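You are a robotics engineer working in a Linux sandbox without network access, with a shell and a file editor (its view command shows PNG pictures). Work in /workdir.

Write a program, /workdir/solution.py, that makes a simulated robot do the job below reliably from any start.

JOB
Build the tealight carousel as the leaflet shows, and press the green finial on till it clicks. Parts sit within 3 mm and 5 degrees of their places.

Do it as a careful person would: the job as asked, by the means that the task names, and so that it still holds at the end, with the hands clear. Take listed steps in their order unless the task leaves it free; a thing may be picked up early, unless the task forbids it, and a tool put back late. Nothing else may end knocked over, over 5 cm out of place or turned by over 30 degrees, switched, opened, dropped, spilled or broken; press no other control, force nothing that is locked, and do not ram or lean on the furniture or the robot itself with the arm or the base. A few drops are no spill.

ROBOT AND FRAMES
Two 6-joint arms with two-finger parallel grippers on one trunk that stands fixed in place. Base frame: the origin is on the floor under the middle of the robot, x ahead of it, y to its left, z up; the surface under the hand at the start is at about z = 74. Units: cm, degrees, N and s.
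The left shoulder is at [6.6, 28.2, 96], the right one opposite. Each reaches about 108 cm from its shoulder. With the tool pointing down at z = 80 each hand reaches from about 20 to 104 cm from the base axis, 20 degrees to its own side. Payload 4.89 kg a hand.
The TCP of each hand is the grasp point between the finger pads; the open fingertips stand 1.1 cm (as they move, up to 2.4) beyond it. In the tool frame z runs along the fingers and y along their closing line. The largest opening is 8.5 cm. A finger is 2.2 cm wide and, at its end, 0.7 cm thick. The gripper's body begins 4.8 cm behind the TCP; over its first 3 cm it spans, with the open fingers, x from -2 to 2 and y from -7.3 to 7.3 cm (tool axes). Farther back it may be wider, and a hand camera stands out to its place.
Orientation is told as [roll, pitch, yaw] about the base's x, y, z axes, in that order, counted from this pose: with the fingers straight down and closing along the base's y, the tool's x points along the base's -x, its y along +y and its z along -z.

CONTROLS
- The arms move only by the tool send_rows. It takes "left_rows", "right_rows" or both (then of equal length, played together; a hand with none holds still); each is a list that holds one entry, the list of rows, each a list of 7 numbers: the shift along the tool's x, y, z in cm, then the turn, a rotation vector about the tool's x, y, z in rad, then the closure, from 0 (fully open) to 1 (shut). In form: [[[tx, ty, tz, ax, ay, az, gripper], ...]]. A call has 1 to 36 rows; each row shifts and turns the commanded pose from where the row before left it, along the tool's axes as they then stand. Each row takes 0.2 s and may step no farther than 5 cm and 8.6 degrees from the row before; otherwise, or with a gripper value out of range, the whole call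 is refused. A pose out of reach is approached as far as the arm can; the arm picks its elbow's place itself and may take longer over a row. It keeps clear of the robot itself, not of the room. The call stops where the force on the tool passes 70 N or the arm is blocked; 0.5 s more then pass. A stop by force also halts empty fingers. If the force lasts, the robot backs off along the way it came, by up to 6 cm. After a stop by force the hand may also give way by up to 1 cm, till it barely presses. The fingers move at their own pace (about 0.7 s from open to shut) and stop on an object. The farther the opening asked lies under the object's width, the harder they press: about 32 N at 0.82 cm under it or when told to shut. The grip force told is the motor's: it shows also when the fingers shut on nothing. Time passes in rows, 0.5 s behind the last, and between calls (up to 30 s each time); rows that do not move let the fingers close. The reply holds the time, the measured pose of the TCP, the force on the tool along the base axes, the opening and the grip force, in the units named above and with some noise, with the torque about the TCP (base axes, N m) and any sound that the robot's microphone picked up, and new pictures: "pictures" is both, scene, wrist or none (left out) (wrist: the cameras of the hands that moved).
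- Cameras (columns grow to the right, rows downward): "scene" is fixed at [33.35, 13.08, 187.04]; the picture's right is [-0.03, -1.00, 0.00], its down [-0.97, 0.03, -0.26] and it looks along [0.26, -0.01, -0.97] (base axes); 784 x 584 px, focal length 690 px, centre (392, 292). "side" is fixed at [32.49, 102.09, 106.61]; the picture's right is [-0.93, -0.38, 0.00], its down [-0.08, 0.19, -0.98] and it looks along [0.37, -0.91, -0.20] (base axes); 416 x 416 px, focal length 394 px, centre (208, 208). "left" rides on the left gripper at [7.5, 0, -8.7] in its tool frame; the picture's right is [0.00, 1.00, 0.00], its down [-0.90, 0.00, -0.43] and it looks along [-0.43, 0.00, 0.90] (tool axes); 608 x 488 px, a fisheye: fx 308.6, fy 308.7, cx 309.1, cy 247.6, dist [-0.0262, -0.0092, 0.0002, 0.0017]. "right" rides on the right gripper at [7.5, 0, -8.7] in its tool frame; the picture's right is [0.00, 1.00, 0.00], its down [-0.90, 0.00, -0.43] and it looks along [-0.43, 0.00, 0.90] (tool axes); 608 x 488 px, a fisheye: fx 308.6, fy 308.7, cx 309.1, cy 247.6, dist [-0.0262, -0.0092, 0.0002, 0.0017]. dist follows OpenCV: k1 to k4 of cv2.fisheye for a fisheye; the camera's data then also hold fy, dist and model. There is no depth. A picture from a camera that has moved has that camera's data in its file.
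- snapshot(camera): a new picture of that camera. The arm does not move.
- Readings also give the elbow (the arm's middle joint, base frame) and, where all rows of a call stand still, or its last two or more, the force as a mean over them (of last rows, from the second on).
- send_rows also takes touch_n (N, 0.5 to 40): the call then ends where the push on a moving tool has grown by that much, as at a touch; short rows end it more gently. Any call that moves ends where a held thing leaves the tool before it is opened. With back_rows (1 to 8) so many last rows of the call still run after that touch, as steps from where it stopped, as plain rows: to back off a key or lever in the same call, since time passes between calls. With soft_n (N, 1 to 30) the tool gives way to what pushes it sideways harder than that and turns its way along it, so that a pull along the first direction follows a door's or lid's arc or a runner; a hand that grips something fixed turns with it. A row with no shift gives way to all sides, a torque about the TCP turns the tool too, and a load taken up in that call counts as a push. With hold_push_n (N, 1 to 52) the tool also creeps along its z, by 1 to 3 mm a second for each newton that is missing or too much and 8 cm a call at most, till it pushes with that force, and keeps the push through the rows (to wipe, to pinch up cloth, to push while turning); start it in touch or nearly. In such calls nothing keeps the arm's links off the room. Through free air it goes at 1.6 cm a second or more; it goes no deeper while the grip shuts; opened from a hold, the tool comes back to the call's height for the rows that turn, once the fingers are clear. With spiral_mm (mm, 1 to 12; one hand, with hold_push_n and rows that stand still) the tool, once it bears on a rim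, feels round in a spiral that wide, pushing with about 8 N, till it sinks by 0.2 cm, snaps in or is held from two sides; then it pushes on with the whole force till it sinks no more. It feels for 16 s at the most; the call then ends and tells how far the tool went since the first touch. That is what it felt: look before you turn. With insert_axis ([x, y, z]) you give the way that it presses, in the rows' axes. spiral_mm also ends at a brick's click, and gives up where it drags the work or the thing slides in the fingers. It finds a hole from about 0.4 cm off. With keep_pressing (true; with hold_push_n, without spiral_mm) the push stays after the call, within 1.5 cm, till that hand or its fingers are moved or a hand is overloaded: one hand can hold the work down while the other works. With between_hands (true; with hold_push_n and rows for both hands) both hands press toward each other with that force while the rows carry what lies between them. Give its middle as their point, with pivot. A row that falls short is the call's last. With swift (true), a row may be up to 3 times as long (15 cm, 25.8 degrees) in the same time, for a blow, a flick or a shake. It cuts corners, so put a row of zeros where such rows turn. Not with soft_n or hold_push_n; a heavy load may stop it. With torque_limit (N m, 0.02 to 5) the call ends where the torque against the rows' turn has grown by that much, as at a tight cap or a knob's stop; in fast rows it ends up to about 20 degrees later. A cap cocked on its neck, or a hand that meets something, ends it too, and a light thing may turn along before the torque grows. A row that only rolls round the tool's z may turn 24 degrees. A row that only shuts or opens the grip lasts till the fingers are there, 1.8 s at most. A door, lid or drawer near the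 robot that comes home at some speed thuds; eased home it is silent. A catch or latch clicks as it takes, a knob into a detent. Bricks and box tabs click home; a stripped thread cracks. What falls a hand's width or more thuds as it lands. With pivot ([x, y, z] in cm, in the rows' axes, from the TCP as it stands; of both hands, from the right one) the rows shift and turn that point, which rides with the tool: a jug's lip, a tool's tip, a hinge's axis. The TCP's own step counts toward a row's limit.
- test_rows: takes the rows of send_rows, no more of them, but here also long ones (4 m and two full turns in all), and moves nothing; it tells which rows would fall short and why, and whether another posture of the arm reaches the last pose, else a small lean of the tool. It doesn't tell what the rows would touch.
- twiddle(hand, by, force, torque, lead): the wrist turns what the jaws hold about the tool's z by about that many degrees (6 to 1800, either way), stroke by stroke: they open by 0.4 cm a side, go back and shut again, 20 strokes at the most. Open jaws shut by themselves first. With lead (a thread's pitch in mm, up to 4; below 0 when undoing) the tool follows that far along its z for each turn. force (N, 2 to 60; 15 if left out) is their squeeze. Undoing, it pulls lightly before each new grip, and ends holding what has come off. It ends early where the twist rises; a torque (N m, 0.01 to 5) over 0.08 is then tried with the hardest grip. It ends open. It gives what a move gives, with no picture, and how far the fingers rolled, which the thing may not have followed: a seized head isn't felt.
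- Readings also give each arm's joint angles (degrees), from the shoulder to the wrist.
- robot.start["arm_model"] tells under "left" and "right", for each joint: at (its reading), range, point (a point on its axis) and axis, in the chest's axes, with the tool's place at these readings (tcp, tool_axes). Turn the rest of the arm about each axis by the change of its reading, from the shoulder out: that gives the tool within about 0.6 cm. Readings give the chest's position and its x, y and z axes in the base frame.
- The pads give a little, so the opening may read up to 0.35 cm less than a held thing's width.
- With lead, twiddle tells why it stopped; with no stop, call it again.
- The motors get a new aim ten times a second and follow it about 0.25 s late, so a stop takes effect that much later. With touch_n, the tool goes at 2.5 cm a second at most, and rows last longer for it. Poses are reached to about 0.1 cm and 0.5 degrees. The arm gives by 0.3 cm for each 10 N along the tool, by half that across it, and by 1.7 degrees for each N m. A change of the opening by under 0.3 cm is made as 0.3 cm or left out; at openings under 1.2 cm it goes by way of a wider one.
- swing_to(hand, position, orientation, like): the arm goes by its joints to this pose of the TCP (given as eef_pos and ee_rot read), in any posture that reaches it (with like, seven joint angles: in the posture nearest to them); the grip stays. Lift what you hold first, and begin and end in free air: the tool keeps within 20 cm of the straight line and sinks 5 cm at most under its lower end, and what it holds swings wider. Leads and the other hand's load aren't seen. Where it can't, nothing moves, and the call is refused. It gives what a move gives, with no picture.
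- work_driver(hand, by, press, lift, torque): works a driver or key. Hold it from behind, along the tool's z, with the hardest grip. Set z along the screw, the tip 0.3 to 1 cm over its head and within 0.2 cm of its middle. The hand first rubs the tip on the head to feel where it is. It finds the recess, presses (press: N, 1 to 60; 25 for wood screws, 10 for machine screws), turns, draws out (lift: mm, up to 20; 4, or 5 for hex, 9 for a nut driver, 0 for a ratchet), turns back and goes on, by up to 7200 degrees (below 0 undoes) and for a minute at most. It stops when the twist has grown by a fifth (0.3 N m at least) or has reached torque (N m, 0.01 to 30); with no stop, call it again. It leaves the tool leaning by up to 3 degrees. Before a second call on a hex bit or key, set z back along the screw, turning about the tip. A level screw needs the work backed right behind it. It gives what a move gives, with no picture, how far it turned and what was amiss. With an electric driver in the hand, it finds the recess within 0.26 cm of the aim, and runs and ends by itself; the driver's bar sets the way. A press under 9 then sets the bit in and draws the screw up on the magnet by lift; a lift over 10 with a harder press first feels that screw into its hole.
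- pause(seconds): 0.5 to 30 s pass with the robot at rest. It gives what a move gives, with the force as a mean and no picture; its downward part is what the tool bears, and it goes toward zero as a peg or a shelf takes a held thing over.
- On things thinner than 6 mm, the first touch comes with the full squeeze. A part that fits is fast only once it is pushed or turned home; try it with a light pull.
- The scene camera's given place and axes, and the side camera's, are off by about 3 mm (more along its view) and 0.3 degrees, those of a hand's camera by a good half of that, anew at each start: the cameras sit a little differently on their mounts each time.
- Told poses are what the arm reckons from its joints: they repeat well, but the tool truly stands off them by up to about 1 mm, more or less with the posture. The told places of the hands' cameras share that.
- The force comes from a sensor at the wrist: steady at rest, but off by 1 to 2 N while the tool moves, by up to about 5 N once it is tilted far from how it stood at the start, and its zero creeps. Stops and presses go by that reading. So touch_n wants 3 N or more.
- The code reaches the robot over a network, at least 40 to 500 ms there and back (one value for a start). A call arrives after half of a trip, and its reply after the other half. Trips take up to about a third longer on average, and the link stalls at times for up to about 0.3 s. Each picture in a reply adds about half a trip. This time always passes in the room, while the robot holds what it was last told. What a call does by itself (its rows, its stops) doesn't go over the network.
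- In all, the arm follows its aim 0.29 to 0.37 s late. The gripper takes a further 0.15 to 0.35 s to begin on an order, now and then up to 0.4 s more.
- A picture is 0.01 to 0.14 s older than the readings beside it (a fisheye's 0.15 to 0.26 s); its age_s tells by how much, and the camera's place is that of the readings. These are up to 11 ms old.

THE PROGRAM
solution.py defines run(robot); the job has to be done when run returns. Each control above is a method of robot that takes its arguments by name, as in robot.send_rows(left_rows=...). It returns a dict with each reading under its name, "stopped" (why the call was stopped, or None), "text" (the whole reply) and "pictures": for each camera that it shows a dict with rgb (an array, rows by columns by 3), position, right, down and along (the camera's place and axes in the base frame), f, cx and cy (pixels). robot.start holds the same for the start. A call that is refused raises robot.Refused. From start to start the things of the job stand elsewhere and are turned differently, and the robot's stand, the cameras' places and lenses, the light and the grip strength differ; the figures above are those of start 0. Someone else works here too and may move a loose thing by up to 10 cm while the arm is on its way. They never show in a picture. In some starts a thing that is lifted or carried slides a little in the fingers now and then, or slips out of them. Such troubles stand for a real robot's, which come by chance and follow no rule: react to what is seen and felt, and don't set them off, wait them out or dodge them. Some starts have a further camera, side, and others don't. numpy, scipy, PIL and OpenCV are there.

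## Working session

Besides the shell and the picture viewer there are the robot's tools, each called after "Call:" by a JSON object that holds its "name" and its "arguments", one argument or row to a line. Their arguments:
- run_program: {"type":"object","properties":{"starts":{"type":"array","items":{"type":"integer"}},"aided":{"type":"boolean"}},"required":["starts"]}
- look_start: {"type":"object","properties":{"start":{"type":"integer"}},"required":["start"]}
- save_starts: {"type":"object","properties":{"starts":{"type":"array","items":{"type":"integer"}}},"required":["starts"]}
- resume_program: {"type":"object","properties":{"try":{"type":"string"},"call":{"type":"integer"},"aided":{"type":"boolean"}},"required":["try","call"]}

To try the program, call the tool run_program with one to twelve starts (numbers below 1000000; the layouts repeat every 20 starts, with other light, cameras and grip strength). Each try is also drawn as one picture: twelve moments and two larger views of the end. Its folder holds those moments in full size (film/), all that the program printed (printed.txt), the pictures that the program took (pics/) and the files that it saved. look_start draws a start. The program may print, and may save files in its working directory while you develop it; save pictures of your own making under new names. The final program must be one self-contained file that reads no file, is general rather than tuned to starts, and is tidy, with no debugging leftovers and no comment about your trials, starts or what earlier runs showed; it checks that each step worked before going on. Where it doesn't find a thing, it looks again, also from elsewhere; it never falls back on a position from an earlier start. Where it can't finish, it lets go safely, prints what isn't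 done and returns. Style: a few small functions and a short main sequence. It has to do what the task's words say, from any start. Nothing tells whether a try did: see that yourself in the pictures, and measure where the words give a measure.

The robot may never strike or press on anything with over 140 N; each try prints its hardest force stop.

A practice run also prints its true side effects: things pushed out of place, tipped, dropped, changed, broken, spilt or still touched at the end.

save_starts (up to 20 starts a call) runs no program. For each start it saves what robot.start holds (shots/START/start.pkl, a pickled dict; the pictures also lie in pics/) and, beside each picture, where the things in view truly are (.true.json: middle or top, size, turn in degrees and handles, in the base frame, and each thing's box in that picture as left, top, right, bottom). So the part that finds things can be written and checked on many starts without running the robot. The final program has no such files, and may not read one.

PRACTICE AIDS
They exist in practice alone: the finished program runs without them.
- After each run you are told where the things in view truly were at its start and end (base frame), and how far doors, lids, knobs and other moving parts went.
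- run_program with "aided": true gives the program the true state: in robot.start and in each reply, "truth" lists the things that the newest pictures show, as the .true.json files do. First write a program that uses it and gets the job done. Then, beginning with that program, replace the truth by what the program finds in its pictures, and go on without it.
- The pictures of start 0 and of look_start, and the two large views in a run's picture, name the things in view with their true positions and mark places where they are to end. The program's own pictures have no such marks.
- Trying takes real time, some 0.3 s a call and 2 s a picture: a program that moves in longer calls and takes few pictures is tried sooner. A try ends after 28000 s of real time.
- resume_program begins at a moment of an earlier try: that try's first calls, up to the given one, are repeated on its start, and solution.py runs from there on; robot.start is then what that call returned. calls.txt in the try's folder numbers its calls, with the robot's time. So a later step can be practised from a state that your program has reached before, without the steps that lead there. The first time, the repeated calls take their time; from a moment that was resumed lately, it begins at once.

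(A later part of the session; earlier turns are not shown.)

Call:
{"name": "run_program", "arguments": {
  "starts": [144,146,149,151,153,155,157,158,160,161,162,163],
  "aided": false
}}

```text
start 144: the program ran to its end; ended at 1169 s after 533 calls; force stops 0; side effects: none; picture: runs/050_start144/film.png
truly, at the start (base frame, cm): carousel base middle [66.1, 15.7, 76.0], turned -77.0 degrees; tealight middle [80.6, 33.1, 75.1], turned -101.0 degrees; tealight middle [62.1, 38.6, 75.1], turned -15.0 degrees; tealight middle [48.1, 36.5, 75.1], turned 26.0 degrees; tealight middle [74.3, 44.7, 75.1], turned -170.0 degrees; green mast middle [74.0, 38.2, 80.3], turned 91.0 degrees; brass spindle middle [63.9, 32.8, 77.5], turned -45.0 degrees; red hub middle [41.0, 4.0, 75.3], turned -88.0 degrees; wooden vane middle [51.4, 6.4, 75.1], turned -100.0 degrees; wooden vane middle [55.0, -20.7, 75.1], turned -93.0 degrees; wooden vane middle [73.0, -12.2, 76.5], turned 0.0 degrees; wooden vane middle [91.3, 12.7, 75.1], turned 39.0 degrees; wooden vane middle [76.5, -37.4, 75.1], turned -48.0 degrees; wooden vane middle [61.0, -36.6, 75.1], turned -107.0 degrees; green finial middle [74.7, -22.7, 74.9], turned -103.0 degrees; vane holder middle [67.2, -14.5, 75.4], turned -90.0 degrees
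truly, at the end (base frame, cm): carousel base middle [66.1, 15.7, 76.0], turned -77.0 degrees; tealight middle [69.5, 21.3, 76.9], turned -105.0 degrees; tealight middle [60.5, 19.2, 76.9], turned -41.0 degrees; tealight middle [62.6, 10.2, 76.9], turned -6.0 degrees; tealight middle [71.7, 12.3, 76.9], turned 164.0 degrees; green mast middle [66.1, 15.7, 81.5], turned 69.0 degrees; brass spindle middle [66.1, 15.7, 89.0], turned -61.0 degrees; red hub middle [66.1, 15.7, 90.0], turned -76.0 degrees; wooden vane middle [72.3, 14.0, 91.0], turned -16.0 degrees; wooden vane middle [70.8, 20.2, 91.0], turned 44.0 degrees; wooden vane middle [59.9, 17.5, 91.0], turned 164.0 degrees; wooden vane middle [67.7, 9.5, 91.0], turned -76.0 degrees; wooden vane middle [61.5, 11.2, 91.0], turned -136.0 degrees; wooden vane middle [64.6, 22.0, 91.0], turned 104.0 degrees; green finial middle [66.1, 15.7, 93.1], turned -78.0 degrees; pink tablet middle [36.9, -52.0, 79.0], turned -90.0 degrees
The carousel is built, and the finial has clicked on.

start 146: the program ran to its end; ended at 1216 s after 528 calls; force stops 0; side effects: none; picture: runs/050_start146/film.png
truly, at the start (base frame, cm): carousel base middle [69.1, 15.9, 76.0], turned -93.0 degrees; tealight middle [54.4, 11.7, 75.1], turned -178.0 degrees; tealight middle [43.3, 12.0, 75.1], turned -81.0 degrees; tealight middle [60.2, 34.2, 75.1], turned 119.0 degrees; tealight middle [49.7, 35.5, 75.1], turned 75.0 degrees; green mast middle [69.0, 37.1, 80.3], turned 91.0 degrees; brass spindle middle [83.9, 8.2, 77.5], turned -72.0 degrees; red hub middle [46.9, 2.1, 75.3], turned 71.0 degrees; wooden vane middle [47.7, -9.3, 75.1], turned 11.0 degrees; wooden vane middle [84.1, -9.5, 75.1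], turned -91.0 degrees; wooden vane middle [58.6, -9.7, 75.1], turned 124.0 degrees; wooden vane middle [61.0, -24.1, 75.2], turned -75.0 degrees; wooden vane middle [63.9, -37.2, 75.1], turned -154.0 degrees; wooden vane middle [73.0, -26.0, 76.5], turned 0.0 degrees; green finial middle [52.9, -20.6, 74.9], turned 130.0 degrees; vane holder middle [67.2, -14.5, 75.4], turned -90.0 degrees
truly, at the end (base frame, cm): carousel base middle [69.1, 15.9, 76.0], turned -93.0 degrees; tealight middle [64.3, 11.4, 76.9], turned -170.0 degrees; tealight middle [73.5, 11.0, 76.9], turned -79.0 degrees; tealight middle [64.6, 20.7, 76.9], turned 100.0 degrees; tealight middle [73.9, 20.3, 76.9], turned 60.0 degrees; green mast middle [69.1, 15.9, 81.5], turned 65.0 degrees; brass spindle middle [69.1, 15.9, 89.0], turned -71.0 degrees; red hub middle [69.1, 15.9, 90.0], turned 89.0 degrees; wooden vane middle [63.4, 12.7, 91.0], turned -151.0 degrees; wooden vane middle [74.6, 12.6, 91.0], turned -31.0 degrees; wooden vane middle [69.0, 9.4, 91.0], turned -91.0 degrees; wooden vane middle [63.5, 19.2, 91.0], turned 149.0 degrees; wooden vane middle [69.2, 22.3, 91.0], turned 89.0 degrees; wooden vane middle [74.7, 19.0, 91.0], turned 29.0 degrees; green finial middle [69.1, 15.9, 93.1], turned -78.0 degrees; pink tablet middle [36.9, -52.0, 79.0], turned -90.0 degrees
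The carousel is built, and the finial has clicked on.

start 149: the program ran to its end; ended at 1405 s after 584 calls; force stops 0; side effects: none; picture: runs/050_start149/film.png
truly, at the start (base frame, cm): carousel base middle [76.5, 8.4, 76.0], turned -82.0 degrees; tealight middle [70.2, 47.0, 75.1], turned -111.0 degrees; tealight middle [62.3, 30.5, 75.1], turned -128.0 degrees; tealight middle [61.2, 12.1, 75.1], turned -133.0 degrees; tealight middle [56.1, 19.2, 75.1], turned -27.0 degrees; green mast middle [74.6, 35.5, 80.3], turned 79.0 degrees; brass spindle middle [74.4, 24.1, 77.5], turned 63.0 degrees; red hub middle [54.8, -5.1, 75.3], turned 133.0 degrees; wooden vane middle [46.1, 13.2, 75.1], turned 155.0 degrees; wooden vane middle [85.7, -16.8, 75.1], turned -153.0 degrees; wooden vane middle [57.5, -37.8, 75.1], turned -20.0 degrees; wooden vane middle [58.1, -20.5, 75.1], turned -48.0 degrees; wooden vane middle [60.7, -31.8, 75.1], turned 143.0 degrees; wooden vane middle [86.0, -30.8, 75.1], turned -120.0 degrees; green finial middle [91.5, -6.7, 74.9], turned -86.0 degrees; vane holder middle [72.2, -19.5, 75.4], turned -90.0 degrees
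truly, at the end (base frame, cm): carousel base middle [76.5, 8.4, 76.0], turned -82.0 degrees; tealight middle [72.6, 3.1, 76.9], turned -102.0 degrees; tealight middle [81.8, 4.5, 76.9], turned -149.0 degrees; tealight middle [71.2, 12.4, 76.9], turned -125.0 degrees; tealight middle [80.5, 13.8, 76.9], turned -34.0 degrees; green mast middle [76.5, 8.4, 81.5], turned 7.0 degrees; brass spindle middle [76.5, 8.4, 89.0], turned 51.0 degrees; red hub middle [76.5, 8.4, 90.0], turned 158.0 degrees; wooden vane middle [82.5, 6.0, 91.0], turned -22.0 degrees; wooden vane middle [77.4, 2.0, 91.0], turned -82.0 degrees; wooden vane middle [70.5, 10.8, 91.0], turned 158.0 degrees; wooden vane middle [71.4, 4.4, 91.0], turned -142.0 degrees; wooden vane middle [75.6, 14.8, 91.0], turned 98.0 degrees; wooden vane middle [81.6, 12.3, 91.0], turned 38.0 degrees; green finial middle [76.5, 8.4, 93.1], turned 143.0 degrees; pink tablet middle [41.9, -57.0, 79.0], turned -90.0 degrees
The carousel is built, and the finial has clicked on.

start 151: the program ran to its end; ended at 1182 s after 533 calls; force stops 0; side effects: none; picture: runs/050_start151/film.png
truly, at the start (base frame, cm): carousel base middle [66.3, 18.7, 76.0], turned -87.0 degrees; tealight middle [64.6, 51.8, 75.1], turned -115.0 degrees; tealight middle [40.8, 18.3, 75.1], turned -157.0 degrees; tealight middle [53.5, 3.8, 75.1], turned 126.0 degrees; tealight middle [37.6, 38.1, 75.1], turned 167.0 degrees; green mast middle [67.9, 40.7, 80.3], turned 81.0 degrees; brass spindle middle [58.4, 34.7, 77.5], turned -171.0 degrees; red hub middle [47.1, 31.1, 75.3], turned -89.0 degrees; wooden vane middle [39.9, 1.0, 75.1], turned 14.0 degrees; wooden vane middle [69.0, -0.7, 76.5], turned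 6.0 degrees; wooden vane middle [51.0, -21.4, 75.1], turned -106.0 degrees; wooden vane middle [84.9, -17.0, 75.1], turned -9.0 degrees; wooden vane middle [64.7, -33.7, 75.1], turned 164.0 degrees; wooden vane middle [56.5, -27.3, 75.1], turned -102.0 degrees; green finial middle [88.6, 14.9, 74.9], turned -51.0 degrees; mast holder middle [67.5, 37.9, 75.3], turned -99.0 degrees
truly, at the end (base frame, cm): carousel base middle [66.3, 18.7, 76.0], turned -87.0 degrees; tealight middle [70.7, 23.6, 76.9], turned -143.0 degrees; tealight middle [71.2, 14.3, 76.9], turned -153.0 degrees; tealight middle [61.9, 13.7, 76.9], turned 145.0 degrees; tealight middle [61.3, 23.1, 76.9], turned 145.0 degrees; green mast middle [66.3, 18.7, 81.5], turned 65.0 degrees; brass spindle middle [66.3, 18.7, 89.0], turned 178.0 degrees; red hub middle [66.3, 18.7, 90.0], turned -86.0 degrees; wooden vane middle [66.7, 12.3, 91.0], turned -86.0 degrees; wooden vane middle [71.6, 22.3, 91.0], turned 34.0 degrees; wooden vane middle [60.9, 15.1, 91.0], turned -146.0 degrees; wooden vane middle [72.0, 15.8, 91.0], turned -26.0 degrees; wooden vane middle [65.9, 25.1, 91.0], turned 94.0 degrees; wooden vane middle [60.5, 21.6, 91.0], turned 154.0 degrees; green finial middle [66.3, 18.7, 93.1], turned -163.0 degrees; pink tablet middle [31.9, -47.0, 79.0], turned -90.0 degrees
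The carousel is built, and the finial has clicked on.

start 153: the program ran to its end; ended at 1169 s after 573 calls; force stops 0; side effects: none; picture: runs/050_start153/film.png
truly, at the start (base frame, cm): carousel base middle [65.0, 11.2, 76.0], turned -91.0 degrees; tealight middle [64.3, 48.6, 75.1], turned -71.0 degrees; tealight middle [56.1, 35.5, 75.1], turned -155.0 degrees; tealight middle [80.3, -2.0, 75.1], turned -123.0 degrees; tealight middle [36.6, 25.0, 75.1], turned -7.0 degrees; green mast middle [71.7, 31.7, 80.3], turned 93.0 degrees; brass spindle middle [62.3, 28.3, 77.5], turned 64.0 degrees; red hub middle [42.9, 17.3, 75.3], turned -21.0 degrees; wooden vane middle [53.7, -14.8, 75.1], turned -123.0 degrees; wooden vane middle [50.1, 1.1, 75.1], turned 77.0 degrees; wooden vane middle [74.3, -14.1, 75.1], turned 82.0 degrees; wooden vane middle [43.0, -25.4, 75.1], turned -139.0 degrees; wooden vane middle [70.5, -34.2, 75.1], turned -114.0 degrees; wooden vane middle [40.0, -7.1, 75.1], turned 157.0 degrees; green finial middle [69.5, -10.0, 74.9], turned 149.0 degrees; vane holder middle [62.2, -19.5, 75.4], turned -90.0 degrees
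truly, at the end (base frame, cm): carousel base middle [65.0, 11.2, 76.0], turned -91.0 degrees; tealight middle [60.2, 6.6, 76.9], turned -116.0 degrees; tealight middle [69.6, 15.8, 76.9], turned -173.0 degrees; tealight middle [69.5, 6.4, 76.9], turned -106.0 degrees; tealight middle [60.4, 15.9, 76.9], turned -25.0 degrees; green mast middle [65.0, 11.2, 81.5], turned 76.0 degrees; brass spindle middle [65.0, 11.2, 89.0], turned 54.0 degrees; red hub middle [65.0, 11.2, 90.0], turned -30.0 degrees; wooden vane middle [64.9, 4.7, 91.0], turned -90.0 degrees; wooden vane middle [70.5, 7.9, 91.0], turned -30.0 degrees; wooden vane middle [70.6, 14.4, 91.0], turned 30.0 degrees; wooden vane middle [59.4, 8.0, 91.0], turned -150.0 degrees; wooden vane middle [59.4, 14.4, 91.0], turned 150.0 degrees; wooden vane middle [65.0, 17.6, 91.0], turned 90.0 degrees; green finial middle [65.0, 11.2, 93.1], turned -92.0 degrees; pink tablet middle [31.9, -57.0, 79.0], turned -90.0 degrees
Trouble: the tealight is not where it was.
The carousel is built, and the finial has clicked on.

start 155: the program ran to its end; ended at 1208 s after 545 calls; force stops 0; side effects: none; picture: runs/050_start155/film.png
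truly, at the start (base frame, cm): carousel base middle [65.9, 15.4, 76.0], turned 15.0 degrees; tealight middle [42.0, 24.7, 75.1], turned 57.0 degrees; tealight middle [61.0, 41.2, 75.1], turned -98.0 degrees; tealight middle [46.9, 16.5, 75.1], turned 176.0 degrees; tealight middle [50.5, 50.5, 75.1], turned -95.0 degrees; green mast middle [69.4, 40.2, 80.3], turned 75.0 degrees; brass spindle middle [61.0, 35.5, 77.5], turned -173.0 degrees; red hub middle [47.4, -6.9, 75.3], turned 171.0 degrees; wooden vane middle [68.0, -3.0, 76.5], turned 0.0 degrees; wooden vane middle [44.6, -29.5, 75.1], turned -167.0 degrees; wooden vane middle [85.9, -8.0, 75.1], turned 143.0 degrees; wooden vane middle [33.8, 8.1, 75.1], turned 141.0 degrees; wooden vane middle [35.1, -3.0, 75.1], turned 149.0 degrees; wooden vane middle [74.0, -27.6, 75.1], turned 118.0 degrees; green finial middle [48.2, -15.1, 74.9], turned 41.0 degrees; mast holder middle [68.7, 37.5, 75.3], turned -105.0 degrees
truly, at the end (base frame, cm): carousel base middle [65.9, 15.4, 76.0], turned 15.0 degrees; tealight middle [71.6, 12.1, 76.9], turned 41.0 degrees; tealight middle [69.2, 21.1, 76.9], turned -118.0 degrees; tealight middle [62.6, 9.7, 76.9], turned -174.0 degrees; tealight middle [60.2, 18.7, 76.9], turned -122.0 degrees; green mast middle [65.9, 15.4, 81.5], turned 56.0 degrees; brass spindle middle [65.9, 15.4, 89.0], turned 173.0 degrees; red hub middle [65.9, 15.4, 90.0], turned -166.0 degrees; wooden vane middle [72.2, 16.9, 91.0], turned 14.0 degrees; wooden vane middle [59.7, 13.8, 91.0], turned -166.0 degrees; wooden vane middle [70.4, 10.8, 91.0], turned -46.0 degrees; wooden vane middle [64.1, 9.2, 91.0], turned -106.0 degrees; wooden vane middle [67.7, 21.6, 91.0], turned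 74.0 degrees; wooden vane middle [61.4, 20.0, 91.0], turned 134.0 degrees; green finial middle [65.9, 15.4, 93.1], turned -91.0 degrees; pink tablet middle [31.9, -52.0, 79.0], turned -90.0 degrees
Trouble: the tealight is not where it was.
The carousel is built, and the finial has clicked on.

start 157: the program ran to its end; ended at 1242 s after 647 calls; force stops 0; side effects: none; picture: runs/050_start157/film.png
truly, at the start (base frame, cm): carousel base middle [62.7, 10.7, 76.0], turned -89.0 degrees; tealight middle [72.7, 39.3, 75.1], turned 110.0 degrees; tealight middle [53.5, 27.9, 75.1], turned -138.0 degrees; tealight middle [39.0, 18.7, 75.1], turned 171.0 degrees; tealight middle [63.3, 44.8, 75.1], turned -126.0 degrees; green mast middle [61.3, 32.3, 80.3], turned 87.0 degrees; brass spindle middle [48.9, 22.5, 77.5], turned 18.0 degrees; red hub middle [43.6, 6.8, 75.3], turned -61.0 degrees; wooden vane middle [43.7, -28.0, 75.1], turned -142.0 degrees; wooden vane middle [45.6, -16.3, 75.1], turned 152.0 degrees; wooden vane middle [78.2, -30.8, 75.1], turned -51.0 degrees; wooden vane middle [67.1, -41.7, 75.1], turned 170.0 degrees; wooden vane middle [74.3, -17.5, 75.1], turned -114.0 degrees; wooden vane middle [56.2, -14.1, 75.1], turned 78.0 degrees; green finial middle [45.7, -4.3, 74.9], turned -178.0 degrees; vane holder middle [62.2, -19.5, 75.4], turned -90.0 degrees
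truly, at the end (base frame, cm): carousel base middle [62.7, 10.7, 76.0], turned -89.0 degrees; tealight middle [67.3, 15.5, 76.9], turned 83.0 degrees; tealight middle [58.1, 5.9, 76.9], turned -131.0 degrees; tealight middle [67.5, 6.2, 76.9], turned 134.0 degrees; tealight middle [58.0, 15.3, 76.9], turned -160.0 degrees; green mast middle [62.7, 10.8, 81.5], turned 61.0 degrees; brass spindle middle [62.7, 10.8, 89.0], turned 9.0 degrees; red hub middle [62.7, 10.8, 90.0], turned -59.0 degrees; wooden vane middle [66.0, 5.2, 91.0], turned -59.0 degrees; wooden vane middle [59.4, 16.3, 91.0], turned 121.0 degrees; wooden vane middle [65.9, 16.4, 91.0], turned 61.0 degrees; wooden vane middle [56.3, 10.7, 91.0], turned -179.0 degrees; wooden vane middle [59.6, 5.2, 91.0], turned -119.0 degrees; wooden vane middle [69.2, 10.9, 91.0], turned 1.0 degrees; green finial middle [62.7, 10.8, 93.1], turned -93.0 degrees; pink tablet middle [31.9, -57.0, 79.0], turned -90.0 degrees
Trouble: the tealight slipped out of the left hand.
Trouble: the vane slipped out of the right hand.
Trouble: the vane slipped out of the right hand.
Trouble: the vane slipped out of the right hand.
Trouble: the finial slipped out of the right hand.
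The carousel is built, and the finial has clicked on.

start 158: the program ran to its end; ended at 1094 s after 563 calls; force stops 0; side effects: none; picture: runs/050_start158/film.png
truly, at the start (base frame, cm): carousel base middle [69.7, 8.2, 76.0], turned -88.0 degrees; tealight middle [40.1, 26.6, 75.1], turned -137.0 degrees; tealight middle [48.5, 28.8, 75.1], turned -79.0 degrees; tealight middle [63.4, 30.5, 75.1], turned 100.0 degrees; tealight middle [59.6, 23.0, 75.1], turned -90.0 degrees; green mast middle [74.9, 36.6, 80.3], turned 78.0 degrees; brass spindle middle [76.5, 21.0, 77.5], turned 68.0 degrees; red hub middle [49.6, 0.4, 75.3], turned 57.0 degrees; wooden vane middle [44.2, 11.9, 75.1], turned 137.0 degrees; wooden vane middle [56.9, -9.2, 75.1], turned 85.0 degrees; wooden vane middle [80.6, -9.8, 75.1], turned 89.0 degrees; wooden vane middle [82.2, -22.4, 75.1], turned -29.0 degrees; wooden vane middle [41.9, -16.0, 75.1], turned -105.0 degrees; wooden vane middle [56.2, -23.9, 75.1], turned -74.0 degrees; green finial middle [84.9, -41.5, 74.9], turned 112.0 degrees; vane holder middle [67.2, -19.5, 75.4], turned -90.0 degrees
truly, at the end (base frame, cm): carousel base middle [69.7, 8.2, 76.0], turned -88.0 degrees; tealight middle [74.4, 3.6, 76.9], turned -149.0 degrees; tealight middle [65.1, 3.4, 76.9], turned -106.0 degrees; tealight middle [74.1, 13.1, 76.9], turned 90.0 degrees; tealight middle [64.8, 12.7, 76.9], turned -106.0 degrees; green mast middle [69.7, 8.2, 81.5], turned 55.0 degrees; brass spindle middle [69.7, 8.2, 89.0], turned 61.0 degrees; red hub middle [69.7, 8.2, 90.0], turned 63.0 degrees; wooden vane middle [66.1, 13.6, 91.0], turned 123.0 degrees; wooden vane middle [73.2, 2.8, 91.0],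 turned -57.0 degrees; wooden vane middle [76.1, 8.6, 91.0], turned 3.0 degrees; wooden vane middle [66.8, 2.4, 91.0], turned -117.0 degrees; wooden vane middle [63.2, 7.8, 91.0], turned -177.0 degrees; wooden vane middle [72.5, 14.0, 91.0], turned 63.0 degrees; green finial middle [69.7, 8.2, 93.1], turned -137.0 degrees; pink tablet middle [36.9, -57.0, 79.0], turned -90.0 degrees
Trouble: the right hand did not get hold of the finial.
The carousel is built, and the finial has clicked on.

start 160: the program ran to its end; ended at 1352 s after 573 calls; force stops 0; side effects: none; picture: runs/050_start160/film.png
truly, at the start (base frame, cm): carousel base middle [63.8, 7.8, 76.0], turned -86.0 degrees; tealight middle [40.6, 22.2, 75.1], turned -24.0 degrees; tealight middle [68.1, 24.7, 75.1], turned 98.0 degrees; tealight middle [80.8, 14.9, 75.1], turned 24.0 degrees; tealight middle [47.6, 10.2, 75.1], turned 122.0 degrees; green mast middle [59.7, 36.8, 80.3], turned 74.0 degrees; brass spindle middle [60.2, 23.4, 77.5], turned -126.0 degrees; red hub middle [37.9, 13.5, 75.3], turned -176.0 degrees; wooden vane middle [55.9, -9.3, 75.1], turned 3.0 degrees; wooden vane middle [83.3, -6.9, 75.1], turned -20.0 degrees; wooden vane middle [84.3, -19.7, 75.1], turned -119.0 degrees; wooden vane middle [35.5, -2.3, 75.1], turned -13.0 degrees; wooden vane middle [46.1, -20.5, 75.1], turned -114.0 degrees; wooden vane middle [48.6, -32.6, 75.1], turned 111.0 degrees; green finial middle [52.1, -17.1, 74.9], turned -34.0 degrees; vane holder middle [65.5, -19.1, 75.4], turned -87.0 degrees
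truly, at the end (base frame, cm): carousel base middle [63.8, 7.8, 76.0], turned -86.0 degrees; tealight middle [59.4, 2.8, 76.9], turned -35.0 degrees; tealight middle [68.2, 12.7, 76.9], turned 86.0 degrees; tealight middle [68.8, 3.4, 76.9], turned 16.0 degrees; tealight middle [58.7, 12.2, 76.9], turned 127.0 degrees; green mast middle [63.8, 7.8, 81.5], turned 45.0 degrees; brass spindle middle [63.8, 7.8, 89.0], turned -138.0 degrees; red hub middle [63.8, 7.8, 90.0], turned -177.0 degrees; wooden vane middle [66.7, 13.5, 91.0], turned 63.0 degrees; wooden vane middle [60.9, 2.0, 91.0], turned -117.0 degrees; wooden vane middle [67.4, 2.4, 91.0], turned -57.0 degrees; wooden vane middle [60.3, 13.2, 91.0], turned 123.0 degrees; wooden vane middle [57.4, 7.4, 91.0], turned -177.0 degrees; wooden vane middle [70.3, 8.1, 91.0], turned 3.0 degrees; green finial middle [63.8, 7.8, 93.1], turned -72.0 degrees; pink tablet middle [31.9, -57.0, 79.0], turned -90.0 degrees
Trouble: the vane slipped out of the right hand.
Trouble: the vane slipped out of the right hand.
The carousel is built, and the finial has clicked on.

start 161: the program ran to its end; ended at 1158 s after 528 calls; force stops 0; side effects: none; picture: runs/050_start161/film.png
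truly, at the start (base frame, cm): carousel base middle [84.0, -2.0, 76.0], turned 9.0 degrees; tealight middle [62.7, 9.0, 75.1], turned 62.0 degrees; tealight middle [67.1, 40.1, 75.1], turned 164.0 degrees; tealight middle [52.2, 18.9, 75.1], turned -83.0 degrees; tealight middle [64.7, 28.4, 75.1], turned -17.0 degrees; green mast middle [73.0, 23.7, 80.3], turned 94.0 degrees; brass spindle middle [68.1, 5.0, 77.5], turned 107.0 degrees; red hub middle [66.8, -1.5, 75.3], turned -85.0 degrees; wooden vane middle [73.3, -40.2, 75.1], turned -109.0 degrees; wooden vane middle [73.0, -17.6, 76.5], turned 0.0 degrees; wooden vane middle [47.1, 2.1, 75.1], turned 5.0 degrees; wooden vane middle [55.0, -32.8, 75.1], turned -110.0 degrees; wooden vane middle [55.2, -11.6, 75.1], turned 90.0 degrees; wooden vane middle [77.1, -26.3, 75.1], turned 170.0 degrees; green finial middle [84.7, -35.0, 74.9], turned 52.0 degrees; mast holder middle [73.2, 20.9, 75.3], turned -86.0 degrees
truly, at the end (base frame, cm): carousel base middle [84.0, -2.0, 76.0], turned 9.0 degrees; tealight middle [78.7, 1.9, 76.9], turned 51.0 degrees; tealight middle [87.9, 3.3, 76.9], turned 161.0 degrees; tealight middle [89.4, -5.9, 76.9], turned 160.0 degrees; tealight middle [80.2, -7.3, 76.9], turned -38.0 degrees; green mast middle [84.0, -2.0, 81.5], turned -6.0 degrees; brass spindle middle [84.0, -2.0, 89.0], turned 61.0 degrees; red hub middle [84.0, -2.0, 90.0], turned -81.0 degrees; wooden vane middle [79.0, -6.0, 91.0], turned -141.0 degrees; wooden vane middle [78.0, 0.3, 91.0], turned 159.0 degrees; wooden vane middle [89.1, 2.0, 91.0], turned 39.0 degrees; wooden vane middle [85.0, -8.4, 91.0], turned -81.0 degrees; wooden vane middle [83.0, 4.4, 91.0], turned 99.0 degrees;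 wooden vane middle [90.0, -4.3, 91.0], turned -21.0 degrees; green finial middle [84.0, -2.0, 93.1], turned 158.0 degrees; pink tablet middle [36.9, -62.0, 79.0], turned -90.0 degrees
The carousel is built, and the finial has clicked on.

start 162: the program ran to its end; ended at 1190 s after 585 calls; force stops 0; side effects: none; picture: runs/050_start162/film.png
truly, at the start (base frame, cm): carousel base middle [49.5, 5.5, 76.0], turned -8.0 degrees; tealight middle [66.5, 30.5, 75.1], turned -3.0 degrees; tealight middle [72.1, 40.5, 75.1], turned 14.0 degrees; tealight middle [56.0, 28.4, 75.1], turned 145.0 degrees; tealight middle [68.5, 7.3, 75.1], turned -13.0 degrees; green mast middle [66.0, 22.8, 80.3], turned 108.0 degrees; brass spindle middle [78.5, 0.3, 77.5], turned -114.0 degrees; red hub middle [91.3, -15.1, 75.3], turned 136.0 degrees; wooden vane middle [86.7, -25.1, 75.1], turned -19.0 degrees; wooden vane middle [53.8, -20.1, 75.1], turned -35.0 degrees; wooden vane middle [80.7, 12.0, 75.1], turned 94.0 degrees; wooden vane middle [72.6, -18.7, 76.5], turned 4.0 degrees; wooden vane middle [90.8, -2.1, 75.1], turned -52.0 degrees; wooden vane middle [55.6, -34.7, 75.1], turned -61.0 degrees; green finial middle [34.9, -0.5, 74.9], turned -177.0 degrees; vane holder middle [66.7, -16.8, 75.4], turned -86.0 degrees
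truly, at the end (base frame, cm): carousel base middle [49.5, 5.5, 76.0], turned -8.0 degrees; tealight middle [44.2, 1.5, 76.9], turned -39.0 degrees; tealight middle [53.5, 0.1, 76.9], turned -11.0 degrees; tealight middle [45.5, 10.7, 76.9], turned 123.0 degrees; tealight middle [54.7, 9.4, 76.9], turned -21.0 degrees; green mast middle [49.5, 5.5, 81.5], turned 94.0 degrees; brass spindle middle [49.5, 5.5, 89.0], turned -117.0 degrees; red hub middle [49.5, 5.5, 90.0], turned 172.0 degrees; wooden vane middle [47.1, 11.5, 91.0], turned 112.0 degrees; wooden vane middle [51.9, -0.5, 91.0], turned -68.0 degrees; wooden vane middle [43.1, 6.4, 91.0], turned 172.0 degrees; wooden vane middle [53.5, 10.5, 91.0], turned 51.0 degrees; wooden vane middle [45.5, 0.4, 91.0], turned -129.0 degrees; wooden vane middle [55.9, 4.5, 91.0], turned -8.0 degrees; green finial middle [49.5, 5.5, 93.1], turned -58.0 degrees; pink tablet middle [36.9, -57.0, 79.0], turned -90.0 degrees
Trouble: the tealight slipped out of the left hand.
Trouble: the spindle slipped out of the left hand.
The carousel is built, and the finial has clicked on.

start 163: the program ran to its end; ended at 1178 s after 540 calls; force stops 0; side effects: none; picture: runs/050_start163/film.png
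truly, at the start (base frame, cm): carousel base middle [71.5, 13.0, 76.0], turned -95.0 degrees; tealight middle [63.0, 45.1, 75.1], turned -126.0 degrees; tealight middle [58.1, 37.3, 75.1], turned -110.0 degrees; tealight middle [71.2, 49.6, 75.1], turned 177.0 degrees; tealight middle [45.0, 45.8, 75.1], turned 133.0 degrees; green mast middle [67.2, 34.3, 80.3], turned 92.0 degrees; brass spindle middle [56.9, 18.9, 77.5], turned -99.0 degrees; red hub middle [53.6, -14.3, 75.3], turned 46.0 degrees; wooden vane middle [79.2, -4.5, 75.1], turned -76.0 degrees; wooden vane middle [65.8, -28.7, 76.3], turned -25.0 degrees; wooden vane middle [81.8, -34.3, 75.1], turned 78.0 degrees; wooden vane middle [88.6, -8.5, 75.1], turned 23.0 degrees; wooden vane middle [48.9, 4.0, 75.1], turned 72.0 degrees; wooden vane middle [61.9, -6.6, 75.1], turned -107.0 degrees; green finial middle [55.7, 26.4, 74.9], turned -34.0 degrees; vane holder middle [67.2, -14.5, 75.4], turned -90.0 degrees
truly, at the end (base frame, cm): carousel base middle [71.5, 13.0, 76.0], turned -95.0 degrees; tealight middle [76.5, 17.3, 76.9], turned -149.0 degrees; tealight middle [67.3, 18.2, 76.9], turned -133.0 degrees; tealight middle [66.4, 8.8, 76.9], turned 140.0 degrees; tealight middle [75.7, 7.9, 76.9], turned 85.0 degrees; green mast middle [71.5, 13.0, 81.5], turned 69.0 degrees; brass spindle middle [71.5, 13.0, 89.0], turned -99.0 degrees; red hub middle [71.5, 13.0, 90.0], turned 85.0 degrees; wooden vane middle [70.9, 6.6, 91.0], turned -95.0 degrees; wooden vane middle [72.1, 19.4, 91.0], turned 85.0 degrees; wooden vane middle [66.2, 16.7, 91.0], turned 145.0 degrees; wooden vane middle [77.3, 15.7, 91.0], turned 25.0 degrees; wooden vane middle [65.6, 10.3, 91.0], turned -155.0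 degrees; wooden vane middle [76.8, 9.3, 91.0], turned -35.0 degrees; green finial middle [71.5, 13.0, 93.1], turned -170.0 degrees; pink tablet middle [36.9, -52.0, 79.0], turned -90.0 degrees
The carousel is built, and the finial has clicked on.
```

```bash
cd /workdir && cmp solution.py runs/050_start163/solution.py && echo same && cp solution.py dev/good_050.py && cat runs/050_*/printed.txt | sort | uniq -c; pgrep -af t53 || true
```

```text
same
     12 The carousel is built, and the finial has clicked on.
      1 Trouble: the finial slipped out of the right hand.
      1 Trouble: the right hand did not get hold of the finial.
      1 Trouble: the spindle slipped out of the left hand.
      2 Trouble: the tealight is not where it was.
      2 Trouble: the tealight slipped out of the left hand.
      5 Trouble: the vane slipped out of the right hand.
```

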